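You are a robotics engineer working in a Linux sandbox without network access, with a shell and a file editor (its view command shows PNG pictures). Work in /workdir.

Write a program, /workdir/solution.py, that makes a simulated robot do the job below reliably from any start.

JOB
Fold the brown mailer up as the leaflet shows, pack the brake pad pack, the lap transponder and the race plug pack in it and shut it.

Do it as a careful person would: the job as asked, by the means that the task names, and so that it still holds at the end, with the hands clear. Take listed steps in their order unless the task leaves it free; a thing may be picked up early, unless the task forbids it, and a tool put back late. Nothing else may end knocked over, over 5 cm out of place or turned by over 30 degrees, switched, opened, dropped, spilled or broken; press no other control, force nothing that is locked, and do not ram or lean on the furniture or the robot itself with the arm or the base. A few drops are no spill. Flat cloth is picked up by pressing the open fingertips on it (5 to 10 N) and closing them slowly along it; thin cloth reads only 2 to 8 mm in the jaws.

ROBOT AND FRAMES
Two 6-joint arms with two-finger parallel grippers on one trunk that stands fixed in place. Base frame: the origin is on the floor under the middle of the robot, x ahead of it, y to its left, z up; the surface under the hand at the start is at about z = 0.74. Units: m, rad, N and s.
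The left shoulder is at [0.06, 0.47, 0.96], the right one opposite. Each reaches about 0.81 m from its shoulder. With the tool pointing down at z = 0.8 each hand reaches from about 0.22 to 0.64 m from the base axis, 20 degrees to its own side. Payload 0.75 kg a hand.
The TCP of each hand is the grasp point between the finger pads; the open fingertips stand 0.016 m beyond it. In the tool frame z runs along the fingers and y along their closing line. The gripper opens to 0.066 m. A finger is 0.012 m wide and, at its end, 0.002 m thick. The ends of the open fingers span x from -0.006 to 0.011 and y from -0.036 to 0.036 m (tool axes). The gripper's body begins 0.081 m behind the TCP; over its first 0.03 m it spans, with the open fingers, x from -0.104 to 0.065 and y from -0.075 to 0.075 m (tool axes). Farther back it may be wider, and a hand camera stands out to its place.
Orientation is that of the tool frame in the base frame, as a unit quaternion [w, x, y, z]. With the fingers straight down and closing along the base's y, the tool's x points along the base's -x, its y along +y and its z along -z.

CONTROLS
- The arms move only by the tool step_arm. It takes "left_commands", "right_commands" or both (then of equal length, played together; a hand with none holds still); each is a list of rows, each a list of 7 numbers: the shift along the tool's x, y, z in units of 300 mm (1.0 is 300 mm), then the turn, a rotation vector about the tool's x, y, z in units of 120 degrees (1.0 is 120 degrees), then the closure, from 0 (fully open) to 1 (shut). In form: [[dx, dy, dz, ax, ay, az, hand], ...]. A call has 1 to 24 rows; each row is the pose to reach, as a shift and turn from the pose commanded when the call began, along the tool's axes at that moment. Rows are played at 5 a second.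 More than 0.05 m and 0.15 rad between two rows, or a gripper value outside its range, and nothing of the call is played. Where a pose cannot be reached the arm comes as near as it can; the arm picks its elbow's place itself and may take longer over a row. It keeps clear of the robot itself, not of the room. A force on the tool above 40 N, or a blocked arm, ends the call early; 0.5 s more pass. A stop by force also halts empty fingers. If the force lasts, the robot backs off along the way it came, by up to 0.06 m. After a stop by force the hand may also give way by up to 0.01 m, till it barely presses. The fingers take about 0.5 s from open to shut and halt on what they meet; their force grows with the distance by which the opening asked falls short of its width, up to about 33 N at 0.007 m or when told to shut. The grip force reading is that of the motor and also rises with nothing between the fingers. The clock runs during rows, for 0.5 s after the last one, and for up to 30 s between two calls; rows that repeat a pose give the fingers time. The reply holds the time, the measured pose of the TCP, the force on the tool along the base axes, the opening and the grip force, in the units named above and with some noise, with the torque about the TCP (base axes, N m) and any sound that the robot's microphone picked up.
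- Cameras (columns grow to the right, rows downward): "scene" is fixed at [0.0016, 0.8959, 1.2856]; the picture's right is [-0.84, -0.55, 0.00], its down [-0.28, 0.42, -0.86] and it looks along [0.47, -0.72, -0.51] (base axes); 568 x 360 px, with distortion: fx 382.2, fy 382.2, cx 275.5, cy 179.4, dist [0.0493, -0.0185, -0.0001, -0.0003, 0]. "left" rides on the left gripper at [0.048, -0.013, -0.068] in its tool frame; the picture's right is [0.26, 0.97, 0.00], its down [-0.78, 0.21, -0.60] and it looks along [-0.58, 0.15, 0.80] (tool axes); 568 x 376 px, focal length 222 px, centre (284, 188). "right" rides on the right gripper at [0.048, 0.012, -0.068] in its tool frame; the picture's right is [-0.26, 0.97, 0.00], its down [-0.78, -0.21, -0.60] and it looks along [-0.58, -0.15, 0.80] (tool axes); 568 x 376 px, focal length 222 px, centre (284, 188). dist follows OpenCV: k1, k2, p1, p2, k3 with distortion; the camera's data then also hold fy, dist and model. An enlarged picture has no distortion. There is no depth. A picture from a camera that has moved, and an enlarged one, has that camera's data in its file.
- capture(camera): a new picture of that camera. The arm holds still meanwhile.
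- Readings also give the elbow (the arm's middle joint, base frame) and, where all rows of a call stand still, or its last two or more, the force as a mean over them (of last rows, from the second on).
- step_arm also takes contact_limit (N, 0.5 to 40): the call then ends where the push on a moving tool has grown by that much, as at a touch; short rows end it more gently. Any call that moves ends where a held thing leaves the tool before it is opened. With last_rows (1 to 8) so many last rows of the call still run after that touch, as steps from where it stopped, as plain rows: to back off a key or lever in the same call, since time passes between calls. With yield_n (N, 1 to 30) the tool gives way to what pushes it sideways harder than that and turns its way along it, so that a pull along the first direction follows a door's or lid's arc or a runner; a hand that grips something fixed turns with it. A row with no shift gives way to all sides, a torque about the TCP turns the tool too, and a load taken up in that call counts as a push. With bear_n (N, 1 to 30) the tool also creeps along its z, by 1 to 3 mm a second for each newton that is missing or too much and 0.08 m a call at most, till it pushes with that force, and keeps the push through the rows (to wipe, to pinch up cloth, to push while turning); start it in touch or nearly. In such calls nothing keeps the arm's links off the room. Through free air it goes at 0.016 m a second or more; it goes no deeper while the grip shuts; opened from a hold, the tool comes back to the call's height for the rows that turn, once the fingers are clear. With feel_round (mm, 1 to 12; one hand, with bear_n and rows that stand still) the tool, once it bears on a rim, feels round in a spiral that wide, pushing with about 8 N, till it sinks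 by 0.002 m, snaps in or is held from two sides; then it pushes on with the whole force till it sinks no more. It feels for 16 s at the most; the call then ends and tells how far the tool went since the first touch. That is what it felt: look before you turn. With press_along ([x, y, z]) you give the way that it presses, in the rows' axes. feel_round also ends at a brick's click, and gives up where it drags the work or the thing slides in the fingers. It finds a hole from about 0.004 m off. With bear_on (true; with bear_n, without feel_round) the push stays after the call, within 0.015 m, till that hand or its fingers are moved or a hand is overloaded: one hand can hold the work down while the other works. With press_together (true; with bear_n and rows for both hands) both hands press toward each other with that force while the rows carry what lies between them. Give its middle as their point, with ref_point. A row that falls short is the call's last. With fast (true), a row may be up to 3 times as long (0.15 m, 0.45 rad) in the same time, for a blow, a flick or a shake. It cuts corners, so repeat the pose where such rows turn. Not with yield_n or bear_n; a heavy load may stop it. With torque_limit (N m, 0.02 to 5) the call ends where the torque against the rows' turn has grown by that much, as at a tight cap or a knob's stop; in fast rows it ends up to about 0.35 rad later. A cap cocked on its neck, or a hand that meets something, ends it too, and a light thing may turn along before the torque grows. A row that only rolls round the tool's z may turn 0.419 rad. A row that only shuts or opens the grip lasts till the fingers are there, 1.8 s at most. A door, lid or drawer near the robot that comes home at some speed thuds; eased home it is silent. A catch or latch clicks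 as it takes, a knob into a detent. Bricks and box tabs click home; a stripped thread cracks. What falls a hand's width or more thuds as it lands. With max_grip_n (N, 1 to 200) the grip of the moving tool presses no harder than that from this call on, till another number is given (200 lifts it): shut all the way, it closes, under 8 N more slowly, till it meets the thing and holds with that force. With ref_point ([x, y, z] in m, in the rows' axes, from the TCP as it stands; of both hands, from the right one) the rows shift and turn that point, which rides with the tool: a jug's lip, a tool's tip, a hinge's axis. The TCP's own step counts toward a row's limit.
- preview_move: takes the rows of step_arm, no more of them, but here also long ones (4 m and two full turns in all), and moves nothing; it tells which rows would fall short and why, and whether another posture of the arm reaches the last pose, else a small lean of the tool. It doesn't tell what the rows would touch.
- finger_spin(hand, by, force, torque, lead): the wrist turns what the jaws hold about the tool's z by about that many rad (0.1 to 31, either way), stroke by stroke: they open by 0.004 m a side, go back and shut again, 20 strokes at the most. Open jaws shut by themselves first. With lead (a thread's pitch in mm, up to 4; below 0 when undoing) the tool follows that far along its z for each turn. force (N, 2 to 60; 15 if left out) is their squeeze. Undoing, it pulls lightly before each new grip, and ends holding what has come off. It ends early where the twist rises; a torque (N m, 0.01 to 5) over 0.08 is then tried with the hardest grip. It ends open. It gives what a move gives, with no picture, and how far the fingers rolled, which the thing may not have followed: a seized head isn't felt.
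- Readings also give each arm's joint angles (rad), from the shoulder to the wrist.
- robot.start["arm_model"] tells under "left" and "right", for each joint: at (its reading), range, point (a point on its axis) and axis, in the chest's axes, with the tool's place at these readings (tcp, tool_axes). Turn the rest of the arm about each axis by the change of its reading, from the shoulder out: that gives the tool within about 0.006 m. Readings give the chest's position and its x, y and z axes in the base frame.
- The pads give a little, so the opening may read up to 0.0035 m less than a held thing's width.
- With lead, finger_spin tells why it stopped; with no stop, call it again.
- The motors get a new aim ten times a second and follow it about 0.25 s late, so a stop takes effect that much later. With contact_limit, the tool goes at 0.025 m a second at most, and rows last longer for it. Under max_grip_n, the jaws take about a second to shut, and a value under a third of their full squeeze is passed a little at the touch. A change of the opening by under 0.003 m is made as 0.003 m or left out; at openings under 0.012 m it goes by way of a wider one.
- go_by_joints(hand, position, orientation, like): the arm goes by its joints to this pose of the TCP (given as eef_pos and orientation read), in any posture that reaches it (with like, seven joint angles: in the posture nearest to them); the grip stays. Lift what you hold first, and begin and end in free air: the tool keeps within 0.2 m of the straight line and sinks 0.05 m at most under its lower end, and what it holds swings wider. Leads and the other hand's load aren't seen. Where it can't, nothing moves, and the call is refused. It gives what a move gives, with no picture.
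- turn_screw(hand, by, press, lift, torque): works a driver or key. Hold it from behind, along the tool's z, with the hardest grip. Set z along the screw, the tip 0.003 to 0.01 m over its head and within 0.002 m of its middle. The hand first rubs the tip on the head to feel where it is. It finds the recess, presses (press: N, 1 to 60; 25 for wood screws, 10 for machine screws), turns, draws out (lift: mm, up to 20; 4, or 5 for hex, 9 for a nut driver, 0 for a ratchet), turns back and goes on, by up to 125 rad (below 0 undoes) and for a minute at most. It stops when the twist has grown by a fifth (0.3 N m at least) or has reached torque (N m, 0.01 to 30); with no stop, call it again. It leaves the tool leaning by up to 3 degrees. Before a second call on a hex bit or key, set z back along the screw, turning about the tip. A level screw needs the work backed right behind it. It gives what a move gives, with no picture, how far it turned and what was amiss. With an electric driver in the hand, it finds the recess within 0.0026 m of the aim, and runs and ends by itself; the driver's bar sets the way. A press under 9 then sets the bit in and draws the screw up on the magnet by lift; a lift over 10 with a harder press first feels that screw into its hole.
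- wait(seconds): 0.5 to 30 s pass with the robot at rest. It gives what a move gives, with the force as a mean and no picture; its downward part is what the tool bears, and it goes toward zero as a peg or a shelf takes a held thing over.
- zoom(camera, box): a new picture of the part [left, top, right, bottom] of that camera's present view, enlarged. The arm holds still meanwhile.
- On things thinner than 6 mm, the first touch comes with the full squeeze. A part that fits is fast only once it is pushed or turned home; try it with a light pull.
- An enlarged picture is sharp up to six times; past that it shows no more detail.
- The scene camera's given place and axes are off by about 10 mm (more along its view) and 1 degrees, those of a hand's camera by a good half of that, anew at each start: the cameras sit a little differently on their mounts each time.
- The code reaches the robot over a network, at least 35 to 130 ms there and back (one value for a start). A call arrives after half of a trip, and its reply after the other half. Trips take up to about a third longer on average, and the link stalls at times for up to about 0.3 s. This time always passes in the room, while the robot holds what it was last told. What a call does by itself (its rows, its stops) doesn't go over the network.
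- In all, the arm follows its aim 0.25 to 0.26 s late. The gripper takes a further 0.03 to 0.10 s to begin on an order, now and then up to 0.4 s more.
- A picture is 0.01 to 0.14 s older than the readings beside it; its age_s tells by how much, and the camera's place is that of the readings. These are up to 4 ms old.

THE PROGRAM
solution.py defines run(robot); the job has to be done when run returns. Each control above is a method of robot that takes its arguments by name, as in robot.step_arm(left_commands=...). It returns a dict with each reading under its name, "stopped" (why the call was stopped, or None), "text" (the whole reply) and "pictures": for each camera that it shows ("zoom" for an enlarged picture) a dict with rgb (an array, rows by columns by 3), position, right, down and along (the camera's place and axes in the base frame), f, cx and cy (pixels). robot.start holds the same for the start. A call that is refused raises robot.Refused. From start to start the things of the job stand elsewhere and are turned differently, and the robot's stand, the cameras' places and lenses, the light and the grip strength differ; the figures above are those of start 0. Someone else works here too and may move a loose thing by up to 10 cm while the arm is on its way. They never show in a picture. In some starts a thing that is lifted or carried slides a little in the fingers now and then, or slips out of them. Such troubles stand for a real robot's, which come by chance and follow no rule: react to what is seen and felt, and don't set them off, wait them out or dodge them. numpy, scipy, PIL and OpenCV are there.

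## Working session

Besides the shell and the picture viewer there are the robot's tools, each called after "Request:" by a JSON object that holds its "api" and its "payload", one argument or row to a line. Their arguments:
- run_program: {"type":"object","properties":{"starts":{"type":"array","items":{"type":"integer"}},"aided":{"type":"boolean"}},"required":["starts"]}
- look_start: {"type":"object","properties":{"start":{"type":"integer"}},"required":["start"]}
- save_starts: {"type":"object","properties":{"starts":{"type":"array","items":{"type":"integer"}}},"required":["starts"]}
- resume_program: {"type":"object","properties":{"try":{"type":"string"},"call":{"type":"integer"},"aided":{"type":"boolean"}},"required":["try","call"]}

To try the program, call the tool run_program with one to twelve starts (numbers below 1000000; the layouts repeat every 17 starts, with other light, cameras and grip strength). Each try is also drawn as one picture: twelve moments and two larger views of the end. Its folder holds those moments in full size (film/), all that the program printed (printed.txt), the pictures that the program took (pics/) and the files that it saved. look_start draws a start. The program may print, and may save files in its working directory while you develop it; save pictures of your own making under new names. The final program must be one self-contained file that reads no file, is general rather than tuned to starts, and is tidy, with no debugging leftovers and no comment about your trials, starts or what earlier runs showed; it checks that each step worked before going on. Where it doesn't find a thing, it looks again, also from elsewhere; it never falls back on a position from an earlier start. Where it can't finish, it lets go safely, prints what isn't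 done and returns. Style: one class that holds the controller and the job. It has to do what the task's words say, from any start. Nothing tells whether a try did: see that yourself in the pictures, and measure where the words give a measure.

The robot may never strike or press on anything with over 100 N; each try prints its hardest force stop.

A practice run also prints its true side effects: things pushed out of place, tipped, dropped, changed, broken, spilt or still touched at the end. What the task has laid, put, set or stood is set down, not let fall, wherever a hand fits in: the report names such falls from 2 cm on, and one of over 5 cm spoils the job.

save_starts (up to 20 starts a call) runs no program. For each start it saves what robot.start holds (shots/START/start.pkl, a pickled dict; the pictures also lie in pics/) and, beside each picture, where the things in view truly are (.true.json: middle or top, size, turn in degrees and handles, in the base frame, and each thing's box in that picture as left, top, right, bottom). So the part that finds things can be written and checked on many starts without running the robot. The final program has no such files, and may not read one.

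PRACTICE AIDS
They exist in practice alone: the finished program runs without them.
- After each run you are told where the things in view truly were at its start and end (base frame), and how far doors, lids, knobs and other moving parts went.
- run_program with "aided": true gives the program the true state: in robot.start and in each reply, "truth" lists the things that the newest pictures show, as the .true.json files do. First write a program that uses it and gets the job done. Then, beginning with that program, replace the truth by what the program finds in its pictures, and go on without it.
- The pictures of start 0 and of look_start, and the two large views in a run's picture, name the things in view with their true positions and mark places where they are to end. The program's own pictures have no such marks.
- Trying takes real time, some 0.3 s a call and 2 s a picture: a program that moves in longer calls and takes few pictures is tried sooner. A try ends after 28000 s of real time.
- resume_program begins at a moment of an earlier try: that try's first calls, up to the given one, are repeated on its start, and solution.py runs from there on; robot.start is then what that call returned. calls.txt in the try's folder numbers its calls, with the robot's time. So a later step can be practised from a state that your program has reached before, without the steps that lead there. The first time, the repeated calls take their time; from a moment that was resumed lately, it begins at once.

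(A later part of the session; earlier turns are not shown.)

```bash
cd /workdir; cat dev/p2_see.py dev/p3_start.py
```

```text
    # ---------------------------------------------------------------- the cameras

    def view_of(self, camera, picture):
        """A picture with all that is needed to place its camera."""
        view = {k: picture[k] for k in ("f", "fy", "cx", "cy", "dist") if k in picture}
        axes = Rotation.from_matrix(np.c_[picture["right"], picture["down"], picture["along"]]).as_matrix()
        image = cv2.GaussianBlur(picture["rgb"].astype(np.float32), (0, 0), 0.6)
        if camera not in self.balance:
            table = self.colours(image)[1]
            tint = np.median(image[table], 0) if table.sum() > 2000 else TABLE_TINT
            self.balance[camera] = np.float32(TABLE_TINT / tint * tint[1])
        view.update(camera=camera, given=(np.array(picture["position"]), axes), image=image * self.balance[camera])
        if camera in HANDS:
            tool = axes @ Rotation.from_matrix(MOUNT[camera][1]).as_matrix().T
            read = view["given"][0] - tool @ MOUNT[camera][0], tool
            q = solve_joints(camera, *read, self.joints(camera))
            view.update(q=q, torque=weight_torque(camera, q), read=read, gap=self.reading[camera + "_gripper_width"])
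        return self.posed(view)

    def posed(self, view, error=None):
        """Sets the camera's corrected place and axes in a view."""
        camera, (at, axes) = view["camera"], view["given"]
        if camera == "scene":
            e = self.scene_error if error is None else error
            view.update(at=at + e[:3], axes=turn(e[3:]) @ axes)
            return view
        e = self.error[camera] if error is None else error
        tcp, tool = self.true_tool(camera, view["q"], e, view["torque"])
        read_tcp, read_tool = view["read"]
        view.update(at=tcp + tool @ (read_tool.T @ (at - read_tcp) + e[9:12]),
                    axes=tool @ turn(e[12:15]) @ read_tool.T @ axes, tool=(tcp, tool))
        return view

    def look(self, camera, box=None):
        if box is None:
            reply = self.robot.capture(camera=camera)
        else:
            reply = self.robot.zoom(camera=camera, box=[int(b) for b in box])
        self.seen = reply
        return self.view_of(camera, reply["pictures"][camera if box is None else "zoom"])

    @staticmethod
    def colours(image):
        """Masks of card colour and of table colour."""
        r, g, b = np.moveaxis(np.nan_to_num(image) + 1.0, -1, 0)
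        card = (r > 1.17 * b) & (r > 0.99 * g) & (r < 1.5 * g) & (r < 2.6 * b) & (r > 55)
        table = (g > 1.12 * r) & (b > 1.03 * r) & (b < 1.35 * g) & (g > 35)
        return card, table

    # ---------------------------------------------------------------- the mailer's frame

    def frame(self, place=None):
        x, y, yaw = self.place if place is None else place
        return np.array([x, y, TABLE]), rz(yaw)

    def at(self, u, v, w):
        """A place on the mailer in the base frame."""
        origin, axes = self.frame()
        return origin + axes @ np.array([u, v, w], float) / 1000

    def local(self, point):
        origin, axes = self.frame()
        return (point - origin) @ axes * 1000

    # ---------------------------------------------------------------- finding the flat blank

    def find_blank(self, views):
        """Matches the blank's shape against the card and table colours seen on the table top."""
        cell = 0.005
        xs, ys = np.arange(-0.2, 1.1, cell), np.arange(-0.8, 0.8, cell)
        grid = np.stack([*np.meshgrid(xs, ys, indexing="ij"), np.full((len(xs), len(ys)), TABLE)], -1)
        evidence = np.zeros(grid.shape[:2], np.float32)
        for view in views:
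            pixels, depth = project(view, grid)
            card, table = self.colours(sample(view["image"], pixels))
            evidence += (card * 1.0 - table) * (depth > 0.05)
        evidence = np.clip(evidence, -1, 1)
        best = (-np.inf, None)
        for yaw in np.radians(np.arange(0, 360, 3)):
            shape = np.zeros((125, 125), np.uint8)
            for _, _, _, outline in PANELS.values():
                corners = np.array(outline) @ rz(yaw)[:2, :2].T / (1000 * cell) + 62
                cv2.fillPoly(shape, [np.round(corners[:, ::-1] * 16).astype(np.int32)], 1, shift=4)
            template = 2.0 * shape - cv2.dilate(shape, np.ones((11, 11), np.uint8))
            score = cv2.matchTemplate(evidence, template.astype(np.float32), cv2.TM_CCORR) / np.abs(template).sum()
            i, j = np.unravel_index(score.argmax(), score.shape)
            if score[i, j] > best[0]:
                best = (score[i, j], np.array([xs[i + 62], ys[j + 62], wrap(yaw)]))
        return best

    @staticmethod
    def blank_edges(step=5.0):
        """Points along the cut edges of the blank's upper face and the directions out of the card there."""
        outlines = [np.array(panel[3], float) for panel in PANELS.values()]
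        points, normals = [], []
        for outline in outlines + [np.array(slot, float) for slot in SLOTS]:
            for a, b in zip(outline, np.roll(outline, -1, 0)):
                count = int(np.linalg.norm(b - a) / step + 0.3)
                normal = unit([b[1] - a[1], a[0] - b[0]])
                for s in (np.arange(count) + 0.5) / max(count, 1):
                    p = a + (b - a) * s
                    covered = any(cv2.pointPolygonTest(o.astype(np.float32), tuple(p + 2.5 * normal), False) >= 0
                                  for o in outlines)
                    slot = 79 < abs(p[0]) < 84 and abs(p[1]) < 40
                    tab = abs(p[0]) > 210 and 15 < abs(p[1]) < 41
                    if slot or not (covered or tab):
                        points.append([*p, CARD])
                        normals.append([*normal, 0])
        return np.array(points) / 1000, np.array(normals)

    def finger_mask(self, view, margin=0.003):
        """Where the hand's own fingers lie in its picture."""
        mask = np.zeros(view["image"].shape[:2], np.uint8)
        if view["camera"] in HANDS:
            tcp, tool = view["tool"]
            for side in (-1, 1):
                corners = np.array([(x + np.sign(x) * margin, side * (view["gap"] / 2 + y + d * margin), z)
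                                    for z, xs, ys in ((0.016 + margin, (-0.003, 0.008), (0, 0.002)),
                                                      (-0.035, (-0.02, 0.022), (0.005, 0.026)),
                                                      (-0.05, (-0.025, 0.028), (0.007, 0.028)))
                                    for x in xs for y, d in zip(ys, (-1, 1))])
                pixels = project(view, tcp + corners @ tool.T)[0]
                cv2.fillConvexPoly(mask, cv2.convexHull(np.clip(pixels, -4000, 4000).astype(np.int32)), 1)
        return mask > 0

    def scan(self, view, points, normals, reach):
        """Image profiles across model edges: the offsets along them, their pixels and colours, and their directions."""
        pixels, depth = project(view, points)
        along = project(view, points + 1e-4 * normals[1])[0] - pixels
        across = unit(np.c_[along[:, 1], -along[:, 0]] + 1e-12)
        scale = ((project(view, points + 1e-4 * normals[0])[0] - pixels) * across).sum(1) / 1e-4
        across *= np.sign(scale)[:, None]
        width = np.clip(reach * view["f"] / np.maximum(depth, 0.02), 1.5, 45)
        span = np.ceil(np.percentile(width[depth > 0.02], 90) if (depth > 0.02).any() else 2)
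        offsets = np.arange(-span - 3, span + 3.1, 0.5)
        profile = sample(view["image"], pixels[:, None] + offsets[None, :, None] * across[:, None])
        return offsets, pixels, profile, across, width, (depth > 0.02) & (np.abs(scale) * depth / view["f"] > 0.2)

    @staticmethod
    def peaks(strength, offsets, width):
        """The offset of the strongest edge in each profile, to a part of a pixel, and its strength."""
        strength = np.nan_to_num(strength)
        rows = np.arange(len(strength))
        best = np.clip((strength * (np.abs(offsets) <= width[:, None])).argmax(1), 1, len(offsets) - 2)
        a, b, c = strength[rows, best - 1], strength[rows, best], strength[rows, best + 1]
        shift = np.clip(0.5 * (a - c) / np.minimum(a - 2 * b + c, -1e-6), -1, 1)
        return offsets[best] + 0.5 * shift, np.where((b >= a) & (b >= c), b, 0)

    def match_blank(self, view, edges, reach):
        """Finds the flat blank's edges near where the model puts them."""
        origin, axes = self.frame()
        out = edges[1] @ axes.T
        offsets, pixels, profile, across, width, usable = self.scan(
            view, origin + edges[0] @ axes.T, (out, np.cross([0, 0, 1], out)), reach)
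        red = profile[..., 0]
        card = self.colours(profile[:, 1:-11])[0] & ~self.colours(profile[:, 9:-3])[0] | \
            self.colours(profile[:, 1:-11])[0] & (red[:, 9:-3] < 0.7 * red[:, 1:-11])
        shift, strength = self.peaks(card * (red[:, 5:-7] - red[:, 7:-5]) / (red[:, 1:-11] + 10), offsets[6:-6], width)
        found = pixels + across * shift[:, None]
        usable &= (strength > 0.06) & ~(sample(self.finger_mask(view).astype(np.float32), found) != 0)
        return np.flatnonzero(usable), found[usable], across[usable]

    def finger_edges(self, gap):
        """Points on the fingertips' outlines in the tool frame, with the directions along them and out of them."""
        points, along, out = [], [], []
        for side in (-1, 1):
            near, far = np.array([0.008, gap / 2 - 0.0001, 0.016]), np.array([-0.002, gap / 2 - 0.0001, 0.016])
            for a, d, away in ((near + [0.0004, 0.0028, -0.002], [0.0051, 0.0116, -0.026], [1, 0.3, 0.3]),
                               (far + [-0.0007, 0.0002, -0.002], [-0.0099, 0.0028, -0.028], [0, -1, 0]),
                               (near - [0.0015, 0, 0], [-0.007, 0, 0], [0, -1, 0.3])):
                for s in np.linspace(0, 1, 10):
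                    points.append((a + s * np.array(d)) * [1, side, 1])
                    along.append(unit(d) * [1, side, 1])
                    out.append(unit(away) * [1, side, 1])
        return np.array(points), np.array(along), np.array(out)

    def match_fingers(self, view, reach):
        tcp, tool = view["tool"]
        points, along, out = self.finger_edges(view["gap"])
        offsets, pixels, profile, across, width, usable = self.scan(
            view, tcp + points @ tool.T, (out @ tool.T, along @ tool.T), reach)
        light = profile[..., 1]
        dark = light[:, :-12] < 0.62 * light[:, 12:]
        shift, strength = self.peaks(dark * (light[:, 7:-5] - light[:, 5:-7]), offsets[6:-6], width)
        usable &= strength > 6
        return points[usable], (pixels + across * shift[:, None])[usable], across[usable]

    def find_mount(self, view):
        """A first estimate of the hand camera's shift on its mount, from where its open fingers appear."""
        hand = view["camera"]
        light = np.log(view["image"][..., 1] + 12)
        tcp, tool = view["tool"]
        points, along, out = self.finger_edges(view["gap"])
        world = tcp + points @ tool.T
        pixels = project(view, world)[0]
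        tangent = project(view, world + 1e-4 * along @ tool.T)[0] - pixels
        across = unit(np.c_[tangent[:, 1], -tangent[:, 0]])
        across *= np.sign(((project(view, world + 1e-4 * out @ tool.T)[0] - pixels) * across).sum(1))[:, None]
        best = np.zeros(3)
        for step, count, width in ((0.0015, 11, 3.0), (0.0005, 4, 1.5)):
            steps = np.arange(-count, count + 1) * step
            shifts = best + np.stack(np.meshgrid(steps, steps, steps), -1).reshape(-1, 3)
            pixels = project(view, world[None] - (shifts @ tool.T)[:, None])[0]
            width *= view["f"] / 222
            contrast = np.nan_to_num(sample(light, pixels + width * across) - sample(light, pixels - width * across))
            best = shifts[np.clip(contrast, -0.5, 0.7).sum(1).argmax()]
        self.error[hand][9:12] += best

    def calibrate(self, views, finger_views=(), reaches=(0.016, 0.01, 0.006, 0.003, 0.002), keep=False):
        """Fits the blank's place and the errors of the arms and cameras to the edges in the pictures."""
        edges = self.blank_edges()
        mean, information = self.belief
        part = {"left": slice(3, 21), "right": slice(21, 39), "scene": slice(39, 45)}
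        x = np.r_[self.place, self.error["left"], self.error["right"], self.scene_error]
        for reach in reaches:
            matches = [(v, False, self.match_blank(self.posed(v), edges, reach)) for v in views]
            matches += [(v, True, self.match_fingers(self.posed(v), min(reach / 4, 0.002))) for v in finger_views]

            def miss(values, view, fingers, match):
                self.posed(view, values[part[view["camera"]]])
                origin, axes = view["tool"] if fingers else self.frame(values[:3])
                points = origin + (match[0] if fingers else edges[0][match[0]]) @ axes.T
                return ((project(view, points)[0] - match[1]) * match[2]).sum(1)

            for _ in range(4):
                normal, gradient = information.copy(), information @ (x - mean)
                for view, fingers, match in matches:
                    if len(match[0]) < 8:
                        continue
                    free = np.r_[0:3, part[view["camera"]]]
                    r = miss(x, view, fingers, match)
                    slope = np.array([miss(x + 1e-5 * np.eye(45)[k], view, fingers, match) - r for k in free]).T / 1e-5
                    noise = max(0.5, reach * 250)
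                    weight = 1 / (1 + (r / noise) ** 2) / (noise ** 2 * max(len(r) / 25, 1))
                    normal[np.ix_(free, free)] += slope.T @ (slope * weight[:, None])
                    gradient[free] += slope.T @ (r * weight)
                x = x - np.linalg.solve(normal, gradient)
            self.place, self.scene_error = x[:3].copy(), x[39:].copy()
            self.error = {h: x[part[h]].copy() for h in HANDS}
        if keep:
            information = np.eye(45)
            information[3:, 3:] = normal[3:, 3:] - normal[3:, :3] @ np.linalg.solve(normal[:3, :3], normal[:3, 3:])
            self.belief = x, information
        self.goal = {h: self.tip(h) for h in HANDS}
        return [(len(m[0]), float(np.median(np.abs(miss(x, v, f, m)))) if len(m[0]) else np.inf) for v, f, m in matches]


    # ---------------------------------------------------------------- getting ready

    def look_round(self, poses):
        """Pictures of both hand cameras from several arm postures, and close ones of the fingers."""
        views, fingers = [], []
        for k, (x, y, z, towards, tilt, roll) in enumerate(poses):
            self.play(free=True, **{h: self.line(h, [x, -SIDE[h] * y, z], lean(SIDE[h] * towards, tilt, SIDE[h] * roll), FULL_OPEN)
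                                    for h in HANDS})
            views += [self.look(h) for h in HANDS]
            if k == 2:
                fingers = [self.look(h, [164, 105, 404, 264]) for h in HANDS]
        return views + [self.look("scene")], fingers

    def survey(self, poses):
        """Finds the flat blank and calibrates the arms and cameras on it."""
        for _ in range(3):
            views, fingers = self.look_round(poses)
            before = self.belief, self.error, self.scene_error
            score, self.place = self.find_blank(views[-5:])
            fits = self.calibrate(views, fingers, keep=True)
            print("survey %.2f" % score, " ".join("%d/%.2f" % f for f in fits))
            self.keep("survey", views)
            if score > 0.4 and sum(count > 40 and miss > 0.6 for count, miss in fits[:len(views)]) < 2:
                return views
            self.belief, self.error, self.scene_error = before
        raise Stuck("the flat mailer was not found")

    def begin(self):
        """Takes a first estimate from the pictures of the start, then looks over the whole table."""
        pictures = self.robot.start["pictures"]
        self.scene0 = pictures["scene"]
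        views = [self.view_of(camera, pictures[camera]) for camera in ("scene", *HANDS)]
        for view in views[1:]:
            self.find_mount(view)
            self.posed(view)
        score, self.place = self.find_blank(views)
        if score > 0.4:
            self.calibrate(views, views[1:])
        for hand in sorted(HANDS, key=lambda h: -SIDE[h] * self.tip(h)[0][1]):
            self.jump(hand, [0.33, -SIDE[hand] * 0.3, 0.98], lean(0, 0))
        views = self.survey(WIDE_LOOKS)
        for name in THINGS:
            self.locate(name, views)
        self.map_table(views)

    def map_table(self, views):
        """For each cell of the table, how far it is from the table's rim or anything on it, and from the leaflet."""
        table, paper = np.zeros((2, *GRID.shape[:2]))
        for view in views:
            pixels, depth = project(view, GRID)
            colour = np.nan_to_num(sample(view["image"], pixels)) * (depth > 0.05)[..., None]
            seen = self.colours(colour)[1]
            table += seen * (0.5 if view["camera"] == "scene" else 1)
            if seen.any() and view["camera"] in HANDS:
                paper += (colour.min(-1) > np.median(colour[seen][:, 1])) & (colour.min(-1) > 0.8 * colour.max(-1)) & ~seen
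        free = np.uint8(table > paper)
        shapes = [placed(self.place, np.array(panel[3]) / 1000) for panel in PANELS.values()]
        for shape in shapes + [corners(*thing)[:, :2] for thing in self.things.items()]:
            cells = cv2.convexHull(np.int32(np.round((shape - GRID[0, 0, :2]) / CELL)[:, ::-1]))
            cv2.polylines(cv2.fillConvexPoly(free, cells, 1), [cells], True, 1, 2)
        free = cv2.morphologyEx(free, cv2.MORPH_CLOSE, np.ones((3, 3), np.uint8))
        _, labels, stats, _ = cv2.connectedComponentsWithStats(1 - free)
        free[stats[labels, cv2.CC_STAT_AREA] < 200] = 1
        self.table_room = cv2.distanceTransform(free, cv2.DIST_L2, 5) * CELL
        self.leaflet_room = cv2.distanceTransform(free | (GRID[..., 0] < 0.48), cv2.DIST_L2, 5) * CELL

    def choose_bench(self):
        """The place nearest to the middle between the arms at which the flat blank is clear of the leaflet."""
        rim = self.blank_edges(10.0)[0]
        changes = np.array([(x, y, np.radians(yaw)) for x in (0, -0.005, -0.01) for y in np.arange(-3, 4) * 0.011 for yaw in range(-21, 22, 3)])
        costs = [np.abs(change) @ [1, 0.5, 0.12] + 30 * np.maximum(0.013 - room(self.leaflet_room, placed(BENCH + change, rim)), 0).sum()
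                 for change in changes]
        return BENCH + changes[np.argmin(costs)]

    def way_to(self, goal):
        """Places along which the mailer can slide to a goal, drawn back as far as the leaflet needs."""
        rim, middle = self.blank_edges(10.0)[0], np.array([0, 0.079])
        if self.angles["back"] > 60:
            rim, middle = rim[np.abs(rim[:, 1]) < 0.06], np.zeros(2)
        ends = np.array([placed(self.place, middle), placed(goal, middle)])
        yaws = self.place[2] + np.linspace(0, wrap(goal[2] - self.place[2]), 30)
        direct = np.array([[*placed(np.r_[centre, yaw], -middle), yaw] for centre, yaw in zip(np.linspace(*ends, 30), yaws)])
        needed = min(0.012, *(room(self.leaflet_room, placed(place, rim)).min() - 0.001 for place in direct[[0, -1]]))
        back = next((back for back in np.arange(0, 0.06, 0.005)
                     if all(room(self.leaflet_room, placed(place - [back, 0, 0], rim)).min() >= needed for place in direct)), 0.03)
        way = np.vstack([direct[0], direct - [back, 0, 0], direct[-1]])
        length = np.r_[0, np.cumsum(np.linalg.norm(np.diff(way, axis=0) * [1, 1, 0.2], axis=1) + 1e-9)]
        steps = np.linspace(0, length[-1], int(length[-1] / 0.007) + 3)
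        return np.array([np.interp(steps, length, column) for column in way.T]).T

    def press_tracks(self, way):
        """For each hand, the track of a point on the mailer that it can press on over the first part of a way."""
        points = PRESS_POINTS if self.angles["back"] < 60 else np.array([(-0.18, 0), (0.18, 0)])
        tracks = np.array([placed(place, points) for place in way])
        usable = {}
        for hand in HANDS:
            wrist = np.linalg.norm(tracks - [0, SIDE[hand] * 0.1] - SHOULDER[hand][:2], axis=2)
            clear = np.minimum(room(self.table_room, tracks), room(self.leaflet_room, tracks) - 0.04).reshape(wrist.shape)
            usable[hand] = (wrist > 0.2) & (wrist < 0.565) & (tracks[..., 0] > 0.268) & (clear > 0.012)
        apart = tracks[:, :, None, 1] - tracks[:, None, :, 1]
        lasting = np.cumprod(usable["left"][:, :, None] & usable["right"][:, None] & (apart > 0.17), 0)
        worth = lasting.sum(0) + (lasting * np.minimum(apart, 0.36)).mean(0)
        left, right = np.unravel_index(worth.argmax(), worth.shape)
        count = lasting[:, left, right].sum()
        if count < 2:
            raise Stuck("the mailer lies out of reach")
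        return {"left": tracks[:count, left], "right": tracks[:count, right]}

    def slide_to(self, goal):
        """Slides the mailer over the table under a fingertip of each hand."""
        axes = {hand: lean(SIDE[hand] * 90, 28) for hand in HANDS}
        for _ in range(10):
            miss = np.abs([*(goal - self.place)[:2], wrap(goal[2] - self.place[2])])
            if np.all(miss < [0.003, 0.008, 0.035]):
                return
            way = self.way_to(goal)
            if self.make_room(way):
                self.overlook()
                way = self.way_to(goal)
            tracks, rows = self.press_tracks(way), {}
            for hand, track in tracks.items():
                tips = np.c_[track, np.full(len(track), TABLE + CARD / 1000)] - self.toe(axes[hand], 0.012)
                rows[hand] = self.route(hand, [dict(tip=tips[0] + 0.07 * UP, axes=axes[hand], gap=0.012)]), tips
            self.play(free=True, **{hand: rows[hand][0] for hand in HANDS})
            for hand, (_, tips) in rows.items():
                rows[hand] = self.route(hand, [dict(tip=tips[0] + 0.008 * UP), dict(tip=tips[0], speed=0.03), dict(push=-10 * UP)]
                                        + [dict(tip=b, push=4 * unit(b - a) - 10 * UP) for a, b in zip(tips, tips[1:])]
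                                        + [dict(push=-10 * UP), dict(), dict(tip=tips[-1] + 0.07 * UP, speed=0.08)])
            self.play(**rows)
            self.place = way[len(tracks["left"]) - 1]
            self.overlook()
            print("slid", len(tracks["left"]), len(way), (self.place - way[len(tracks["left"]) - 1]).round(4))

    def overlook(self):
        """Finds the mailer anew from above."""
        if self.angles["back"] > 60:
            self.park(*HANDS)
            self.observe()
            return
        views = self.look_round([(0.37, 0.16, 0.93, 50, 15, 0)])[0]
        self.place = self.find_blank(views)[1]
        self.calibrate(views)
```

```bash
cd /workdir; cat dev/p4_moves.py dev/p5_things.py
```

```text
    # ---------------------------------------------------------------- moves on the mailer

    def spot(self, hand, u, v, w):
        """A place on the mailer with u counted towards this hand's side."""
        return self.at(SIDE[hand] * u, v, w)

    def towards(self, hand, u, v, w):
        return rz(self.place[2]) @ np.array([SIDE[hand] * u, v, w], float)

    def tool(self, hand, inward=0.0, back=0.0, spin=0.0):
        """Tool axes for fingers that slant inwards and towards the lid.

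        Without spin the jaws close along v and the camera is on the hand's own side; spin turns the camera
        from there towards the front.
        """
        side = SIDE[hand]
        inward, back, spin = np.radians([inward, back, spin])
        return rz(self.place[2]) @ rx(back) @ ry(side * inward) @ rz(-side * spin) @ np.diag([side, -side, -1.0])

    @staticmethod
    def toe(axes, gap, finger=None):
        """From the middle between the fingertips to the lowest tip: of both, or of the one that lies towards `finger`."""
        side = 0.0 if finger is None else np.sign(axes[:, 1] @ finger)
        across = side * gap / 2 if side else -np.clip(axes[2, 1] / 0.03, -1, 1) * (gap / 2 + 0.002)
        return axes @ [-0.005 * np.clip(axes[2, 0] / 0.1, -1, 1), across, 0]

    def on(self, hand, panel, point):
        """Where a point of the flat blank now is, with u counted towards this hand's side."""
        shift, axes = panel_frames(self.angles, self.base)[panel]
        return self.at(*(shift + axes @ (np.array(point, float) * [SIDE[hand], 1, 1])))

    def facing(self, hand, panel, vector):
        """A direction on the flat blank as it now lies on a panel."""
        return rz(self.place[2]) @ panel_frames(self.angles, self.base)[panel][1] @ (np.array(vector, float) * [SIDE[hand], 1, 1])

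    def swing(self, hand, panel, point, angles, axes, gap, finger, push, step):
        """Rows that keep a fingertip on a point of a panel while its creases fold to these angles."""
        before, rows = dict(self.angles), []
        count = int(np.ceil(max(abs(angles[name] - before[name]) for name in angles) / step))
        for s in np.arange(1, count + 1) / count:
            self.angles.update({name: before[name] + s * (angle - before[name]) for name, angle in angles.items()})
            rows.append((self.on(hand, panel, point) - self.toe(axes, gap, finger), axes, 1 - gap / FULL_OPEN,
                         self.facing(hand, panel, push)))
        return rows

    def against(self, hand, panel, point, axes, gap=0.0, finger=None):
        """The fingertips' place when a finger, or the shut pair, lies against a panel's outer face with its tip at `point`."""
        side = 0.0 if finger is None else np.sign(axes[:, 1] @ finger)
        s = np.linspace(0, 1, 80)[:, None]
        flanks = np.vstack([(1 - s) * [x0, sign * y0, 0] + s * [x1, sign * y1, -51] for x0, x1 in ((-5.5, -22), (4.5, 19))
                            for y0, y1 in ((0, 5), (2, 26)) for sign in ((side,) if side else (-1, 1))])
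        flat = np.array([SIDE[hand] * point[0], point[1], 0]) + flanks @ axes.T @ rz(self.place[2]) @ panel_frames(self.angles, self.base)[panel][1]
        outline = cv2.convexHull(np.array(PANELS[panel][3], np.float32))
        over = [cv2.pointPolygonTest(outline, (p[0], p[1]), False) >= 0 for p in flat]
        return self.on(hand, panel, (*point, -flat[over, 2].max())) - axes[:, 1] * side * gap / 2

    def sweep(self, hand, panel, creases, stops, finger=None, step=5.0):
        """Rows that push a panel round creases. A stop is their angles, the tip's point, the tool's slants, gap and force."""
        creases = [creases] if isinstance(creases, str) else creases
        rows, stops = [], [np.hstack(stop).astype(float) for stop in stops]
        for first, last in zip(stops[:1] + stops, stops):
            change = np.split(last - first, [-7, -5, -2])
            count = int(np.ceil(max(abs(change[0]).sum() / step, np.linalg.norm(change[1]) / 10, np.linalg.norm(change[2]) / 6,
                                    abs(change[3][0]) / 0.008, 1)))
            for *angles, u, v, inward, back, spin, gap, force in np.linspace(first, last, count + 1)[1:]:
                self.angles.update(zip(creases, angles))
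                axes = self.tool(hand, inward, back, spin)
                rows.append((self.against(hand, panel, (u, v), axes, gap, finger), axes, 1 - gap / FULL_OPEN,
                             self.facing(hand, panel, (0, 0, force))))
                self.trace(rows[-1])
        return rows

    def hold(self, hand, u, v, axes, gap, force=HOLD, height=25, w=CARD):
        """Pins the card to the table with the fingertips."""
        tip = self.spot(hand, u, v, w) - self.toe(axes, gap)
        self.play(**{hand: self.route(hand, [dict(tip=tip + UP * height / 1000, axes=axes, gap=gap), dict(tip=tip + UP * 0.006, speed=0.08),
                                             dict(tip=tip, speed=0.03)] + [dict(push=-UP * force * s) for s in (0.3, 0.6, 1, 1)])})

    def lift_off(self, hand, height=25):
        self.play(**{hand: self.route(hand, [dict(), dict(), dict(tip=self.goal[hand][0] + UP * height / 1000, speed=0.08)])})

    def braced(self, hand, rows, force=HOLD):
        """Runs the rows of one hand while the other pins the card and takes up their push."""
        other = OTHER[hand]
        brace = [(*self.goal[other], self.closure[other], -UP * force - (0 if r[3] is None else r[3] * [0.9, 0.9, 0])) for r in rows]
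        self.play(**{hand: rows, other: brace})

    def come(self, hand, row, *offsets, speed=0.06):
        """Approaches the pose of a row by way of these offsets from it."""
        tip, axes, closure, _ = row
        stops = [dict(tip=tip + self.towards(hand, *offset) / 1000, axes=axes, gap=FULL_OPEN * (1 - closure)) for offset in offsets]
        self.play(**{hand: self.route(hand, stops + [dict(tip=tip, speed=speed)])})

    def raise_edge(self, hand, panel, edge, way, axes, crease, angle, rest, force):
        """Leans a fingertip against the cut edge of a flat panel and carries that edge up by friction."""
        along, now = self.towards(hand, *way, 0), self.angles[crease]
        point = (*edge, -np.clip(self.local(self.on(hand, panel, (*edge, 0)))[2], 0, 4))
        touch = self.on(hand, panel, point) - self.toe(axes, FULL_OPEN, -along)
        clear, down = touch - along * 0.008, -6 * UP * (point[2] > -4)
        self.play(**{hand: self.route(hand, [dict(tip=clear + UP * 0.025, axes=axes, gap=FULL_OPEN), dict(tip=clear + UP * 0.005, speed=0.07)])})
        self.settle(hand)
        self.play(**{hand: self.route(hand, [dict(tip=clear, speed=0.025), dict(push=down), dict(tip=touch, speed=0.015, push=down)])})
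        self.braced(hand, self.route(hand, [dict(push=along * force * s + down) for s in (0.25, 0.5, 0.75, 1, 1)]))
        shift, rows, push = (self.tip(hand)[0] - touch) * [1, 1, 0], [], np.r_[way, 0] * force
        for to, step in ((now + 0.6, 0.3), (now + 2, 0.7), (now + 5, 1.5), (angle, 2.5)):
            rows += self.swing(hand, panel, point, {crease: to}, axes, FULL_OPEN, -along, push, step)
        self.braced(hand, [(row[0] + shift, *row[1:]) for row in rows])
        self.wait(3)
        self.say("raised", cams=(hand,))
        rows = self.swing(hand, panel, point, {crease: rest}, axes, FULL_OPEN, -along, push, 4)
        self.braced(hand, [(row[0] + shift, *row[1:3], row[3] * s) for row, s in zip(rows, np.linspace(0.8, 0, len(rows)))])
        self.move(hand, self.goal[hand][0] - self.facing(hand, panel, (*way, 0)) * 0.012, speed=0.04)

    def pinched(self, hand, panel, point, slant):
        """The row in which the fingers pinch a panel at a point, slanting in from its far outer side."""
        along = self.facing(hand, panel, (-np.sin(np.radians(slant)), -np.cos(np.radians(slant)), 0))
        across = self.facing(hand, panel, (0, 0, SIDE[hand]))
        return self.on(hand, panel, (*point, CARD / 2)), np.c_[np.cross(across, along), across, along], 1.0, None

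    def take(self, grips):
        """Pinches panels; a grip is the arguments of `pinched`."""
        rows = {}
        for hand, grip in grips.items():
            tip, axes = self.pinched(hand, *grip)[:2]
            rows[hand] = self.route(hand, [dict(tip=tip - 0.052 * axes[:, 2], axes=axes, gap=0.04), dict(tip=tip, speed=0.08)]
                                    + [dict(gap=0)] * 4)
        self.play(squeeze=200, **rows)

    def bend(self, grips, angles):
        """Turns pinched panels until the creases have these angles."""
        before, rows = dict(self.angles), {hand: [] for hand in grips}
        count = int(np.ceil(max(abs(angle - before[name]) for name, angle in angles.items()) / 5 + 0.01))
        for s in np.arange(1, count + 1) / count:
            self.angles.update({name: before[name] + s * (angle - before[name]) for name, angle in angles.items()})
            for hand, grip in grips.items():
                rows[hand].append(self.pinched(hand, *grip))
                self.trace(rows[hand][-1])
        self.play(**rows)

    def leave(self, *hands):
        """Opens pinching fingers and draws them back."""
        self.play(**{h: self.route(h, [dict(gap=0.04)] * 3 + [dict(tip=self.goal[h][0] - 0.055 * self.goal[h][1][:, 2])]) for h in hands})

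    def hop(self, hand, place, slants):
        """Goes by the joints to a place beside the mailer; the spin may be more than half a turn away."""
        tip = self.spot(hand, *place)
        near = solve_joints(hand, tip, self.tool(hand, *slants[:2]), np.array([0, 0.3, 1.5, 0, 1, 0]))
        if near[4] < 0:
            near = wrap(near + [0, 0, 0, np.pi, -2 * near[4], np.pi])
        near[5] += SIDE[hand] * np.radians(slants[2])
        self.jump(hand, tip, self.tool(hand, *slants), near)

    def park(self, *hands):
        """Takes hands to their places beside the mailer, from where their cameras overlook it."""
        self.play(free=True, **{h: self.line(h, self.spot(h, *PARK[0]), self.tool(h, *PARK[1]), FULL_OPEN) for h in hands})
        for hand in self.adrift.intersection(hands):
            self.jump(hand, *self.goal[hand])

    # ---------------------------------------------------------------- the things to pack

    @staticmethod
    def thing_colour(name, image):
        r, g, b = np.moveaxis(image + 2.0, -1, 0)
        red, blue = np.log(r / g), np.log(b / g)
        if name == BRAKE:
            return (red > 0.36) & (blue > -0.4 * red) & (r > 35)
        if name == TRANSPONDER:
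            return (blue > 0.2) & (blue > -0.45 * red) & (red < -0.14) & (b > 40)
        return (abs(red - 0.1) < 0.22) & (g > 50) & ((blue < -0.9) | (blue < -0.25 - 3.5 * np.maximum(red, 0)))

    def find_thing(self, name, view):
        """The best fit of a thing's box to its colour in a picture: how well it fills the box, and its x, y and yaw."""
        own = self.thing_colour(name, view["image"]) & ~self.finger_mask(view, 0.0)
        card, table = self.colours(view["image"])
        count, labels, stats, middles = cv2.connectedComponentsWithStats(
            cv2.morphologyEx(own.astype(np.uint8), cv2.MORPH_CLOSE, np.ones((5, 5), np.uint8)))
        best = 0.0, None
        for k in 1 + np.argsort(-stats[1:, cv2.CC_STAT_AREA])[:4]:
            x, y, _ = unproject(view, middles[k], TABLE + 0.012)
            if stats[k, cv2.CC_STAT_AREA] < 25 or not (0.15 < x < 0.9 and abs(y) < 0.8):
                continue
            blob = cv2.fillConvexPoly(np.zeros(own.shape, np.uint8), cv2.convexHull(cv2.findNonZero(np.uint8(labels == k))), 1)
            row_sums = np.pad(np.where(own, 1.0, np.where(blob, 0.6, -1.0 * (card | table))), 1).cumsum(1)

            def fill(place):
                return covered(row_sums, project(view, corners(name, place))[0])

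            first = max((np.array([x, y, yaw]) for yaw in np.radians(np.arange(0, 180, 15))), key=lambda p: fill(p)[0])
            place = minimize(lambda p: -fill(p)[0], first, method="Nelder-Mead", options=dict(
                initial_simplex=first + np.diag([0.008, 0.008, 0.2, 0])[:, :3], xatol=2e-4, fatol=0.5)).x
            inside, area = fill(place)
            best = max(best, (inside / max(area, blob.sum()), place), key=lambda fit: fit[0])
        return best

    def locate(self, name, views=()):
        """Finds a thing in these pictures, or else in new ones from more and more places."""
        spots = [(hand, x, y) for x, y in ((0.42, 0.33), (0.3, 0.4), (0.52, 0.22), (0.3, 0.18), (0.5, 0.5)) for hand in HANDS]
        for spot in [None, "scene"] + spots:
            if spot == "scene":
                views = [self.look(camera) for camera in ("scene", *HANDS)]
            elif spot:
                self.jump(spot[0], [spot[1], -SIDE[spot[0]] * spot[2], 0.99], lean(0, 12 * (spot[1] > 0.35)), np.array([0, 0.3, 1.5, 0, 1, 0]))
                views = [self.look(spot[0]), self.look("scene")]
            fill, place = max((self.find_thing(name, view) for view in views), key=lambda fit: fit[0], default=(0, None))
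            if fill > 0.6:
                self.things[name] = place
                return place
        raise Stuck("the %s was not found" % name)

    def hand_clear(self, tip, axes):
        """Whether a hand at this pose keeps off the robot's platform and the leaflet."""
        body = tip + BODY @ axes.T
        leaflet = room(self.leaflet_room, body[:, :2] - np.outer(body[:, 2] - TABLE, [0.4, 0]))
        return np.maximum(body[:, 0] - PLATFORM[0], body[:, 2] - PLATFORM[1]).min() > 0.008 and leaflet.min() > 0.01

    def grasp_pose(self, name, place, hands=HANDS):
        """The hand, fingertip place, tool axes and joint angles with which a thing is taken across its width."""
        tip = np.r_[place[:2], TABLE + THINGS[name][2] - 0.0095]
        for tilt in (0, 5, -5, 10, -10, 15, -15, 20, -20):
            if abs(np.sin(np.radians(tilt))) * THINGS[name][1] > 0.0095:
                break
            for hand in sorted(hands, key=lambda h: SIDE[h] * place[1]):
                for yaw in (place[2], place[2] + np.pi):
                    axes = turn(rz(yaw)[:, 0] * np.radians(tilt)) @ lean(np.degrees(yaw), 23, 180)
                    path = [self.joints_for(hand, tip + UP * height, axes, np.array([0, 0.3, 1.5, 0, 1.5, 0])) for height in (0, 0.04, 0.08)]
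                    if all(q is not None and abs(q[5]) < 2.95 and 0.35 < q[4] < 2.1 and q[1] < 1.15 for q in path) and self.hand_clear(tip, axes):
                        return hand, tip, axes, path[-1]
        return None

    def pick(self, name):
        """Takes a thing off the table and returns the hand that holds it."""
        width = THINGS[name][1]
        for _ in range(6):
            grasp = self.grasp_pose(name, self.things[name])
            if grasp is None:
                raise Stuck("the %s lies out of reach" % name)
            hand, tip, axes, q = grasp
            self.jump(hand, tip + 0.08 * UP, axes, q)
            self.move(hand, tip + 0.035 * UP, gap=FULL_OPEN, speed=0.08, free=True)
            self.settle(hand, 0.0015)
            view = self.look(hand)
            fill, place = self.find_thing(name, view)
            self.keep("pick", [view])
            print("pick", name, hand, round(fill, 2), None if place is None else (place - self.things[name]).round(3))
            if fill < 0.6:
                self.move(hand, tip + 0.2 * UP)
                self.locate(name)
                continue
            moved, turned = place[:2] - tip[:2], wrap(2 * (place[2] - self.things[name][2])) / 2
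            self.things[name] = place
            if np.linalg.norm(moved) > 0.02 or abs(turned) > 0.15:
                self.move(hand, tip + 0.08 * UP)
                continue
            tip, axes, gap = tip + [*moved, 0], rz(turned) @ axes, min(width + 0.024, FULL_OPEN)
            self.play(**{hand: self.route(hand, [dict(tip=tip + 0.025 * UP, axes=axes, gap=gap, speed=0.04), dict(), dict(tip=tip, speed=0.05)])})
            self.grip(hand, 0, squeeze=14, rows=7)
            self.move(hand, tip + 0.035 * UP, speed=0.06)
            self.where("lifted", hand)
            if self.holds(hand, name):
                return hand
            self.move(hand, tip + 0.08 * UP, gap=FULL_OPEN)
        raise Stuck("the %s could not be picked up" % name)

    def holds(self, hand, name):
        return abs(self.reading[hand + "_gripper_width"] - THINGS[name][1]) < 0.005

    def make_room(self, way):
        """Sets aside the things that lie where the mailer is to slide or be folded; tells whether there were any."""
        rim = self.blank_edges(10.0)[0] * 1.07
        swept = np.vstack([placed(place, rim) for place in way[1:]] + [placed(place, WORK_AREA) for place in (way[-1], BENCH)])
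        area = cv2.convexHull(np.float32(swept))

        def depth(name, place):
            return max(cv2.pointPolygonTest(area, (x, y), True) for x, y, _ in corners(name, place))

        for count in range(8):
            names = [name for name, place in self.things.items() if depth(name, place) > -0.002]
            if not names:
                return count > 0
            name = max(names, key=lambda name: abs(self.things[name][1]))
            hand, here = self.pick(name), self.things[name]
            spots = [np.array([x, -SIDE[hand] * y, yaw]) for x in np.arange(0.27, 0.56, 0.02) for y in np.arange(0.26, 0.6, 0.02)
                     for yaw in here[2] + np.radians([0, 40, -40, 80])]
            spots = (spot for spot in sorted(spots, key=lambda spot: np.linalg.norm((spot - here) * [1, 1, 0.05]))
                     if depth(name, spot) < -0.02 and room(self.table_room, corners(name, spot)[:, :2]).min() > 0.03
                     and all(np.linalg.norm((spot - place)[:2]) > 0.11 for other, place in self.things.items() if other != name))
            for spot in spots:
                axes = rz(spot[2] - here[2]) @ lean(np.degrees(np.arctan2(*self.goal[hand][1][1::-1, 1])) - 90 + 180, 23, 180)
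                tip = np.r_[spot[:2], TABLE + THINGS[name][2] - 0.0095]
                rows = self.route(hand, [dict(tip=tip + 0.04 * UP, axes=axes, speed=0.1), dict(tip=tip + 0.008 * UP, speed=0.06), dict(tip=tip - 0.001 * UP, speed=0.02)])
                if self.hand_clear(tip, axes) and self.reachable(hand, rows):
                    break
            else:
                raise Stuck("there is no room for the %s" % name)
            self.play(**{hand: rows})
            self.grip(hand, THINGS[name][1] + 0.022, rows=4)
            self.play(**{hand: self.route(hand, [dict(tip=tip + 0.03 * UP), dict(tip=tip + 0.1 * UP, gap=FULL_OPEN)])})
            print("aside", name, spot.round(3), self.locate(name, [self.look(hand)]).round(3))
            self.jump(hand, [0.36, -SIDE[hand] * 0.28, 0.92], lean(SIDE[hand] * 50, 10), np.array([0, 0.3, 1.5, 0, 1, 0]))
        raise Stuck("the things could not be set aside")

    def reachable(self, hand, rows):
        q = self.joints(hand)
        for tip, axes, *_ in rows:
            q = self.joints_for(hand, tip, axes, q)
            if q is None or abs(q[4]) < 0.3 or abs(q[5]) >= ROLL_STOP:
                return False
        return True

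    def pack(self, name):
        """Sets a thing down on the floor of the box; beside a side wall it is tipped a little, so that the fingers fit."""
        (u, slant), (_, width, height) = LAYOUT[name], 1000 * np.array(THINGS[name])
        hand = self.pick(name)
        self.move(hand, self.goal[hand][0] + 0.06 * UP)
        self.hop(hand, (290, -30, 100), (0, 23, -90))
        tipped, edge = ry(np.radians(-slant)), np.array([np.sign(slant) * width / 2, 0, 0])
        axes = self.frame()[1] @ tipped @ self.frame()[1].T @ self.tool(hand, 0, 23, -90)
        u, _, w = [u, 0, CARD] - edge + tipped @ (edge + [0, 0, height - 10.5])
        self.play(free=True, **{hand: self.route(hand, [dict(tip=self.spot(hand, 150, -25, 100)), dict(tip=self.at(u - 0.6 * slant, 1, 95), axes=axes)])})
        self.settle(hand)
        self.say("over", cams=HANDS)
        self.play(**{hand: self.route(hand, [dict(tip=self.at(u - 0.1 * slant, 1, w + 14), speed=0.08), dict(tip=self.at(u, 3, w + 6), speed=0.03),
                                             dict(tip=self.at(u, 3, w), speed=0.02)])})
        self.where("down", hand)
        self.grip(hand, (width + 7) / 1000)
        self.play(**{hand: self.route(hand, [dict(tip=self.goal[hand][0] - 0.025 * axes[:, 2], speed=0.05),
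                                             dict(tip=self.at(0, 0, 70), axes=self.tool(hand, 0, 23, -90)), dict(gap=FULL_OPEN), dict()])})
        self.packed(name, hand)
        self.move(hand, self.at(0, 0, 105))
        self.park(hand)
        self.observe()
```

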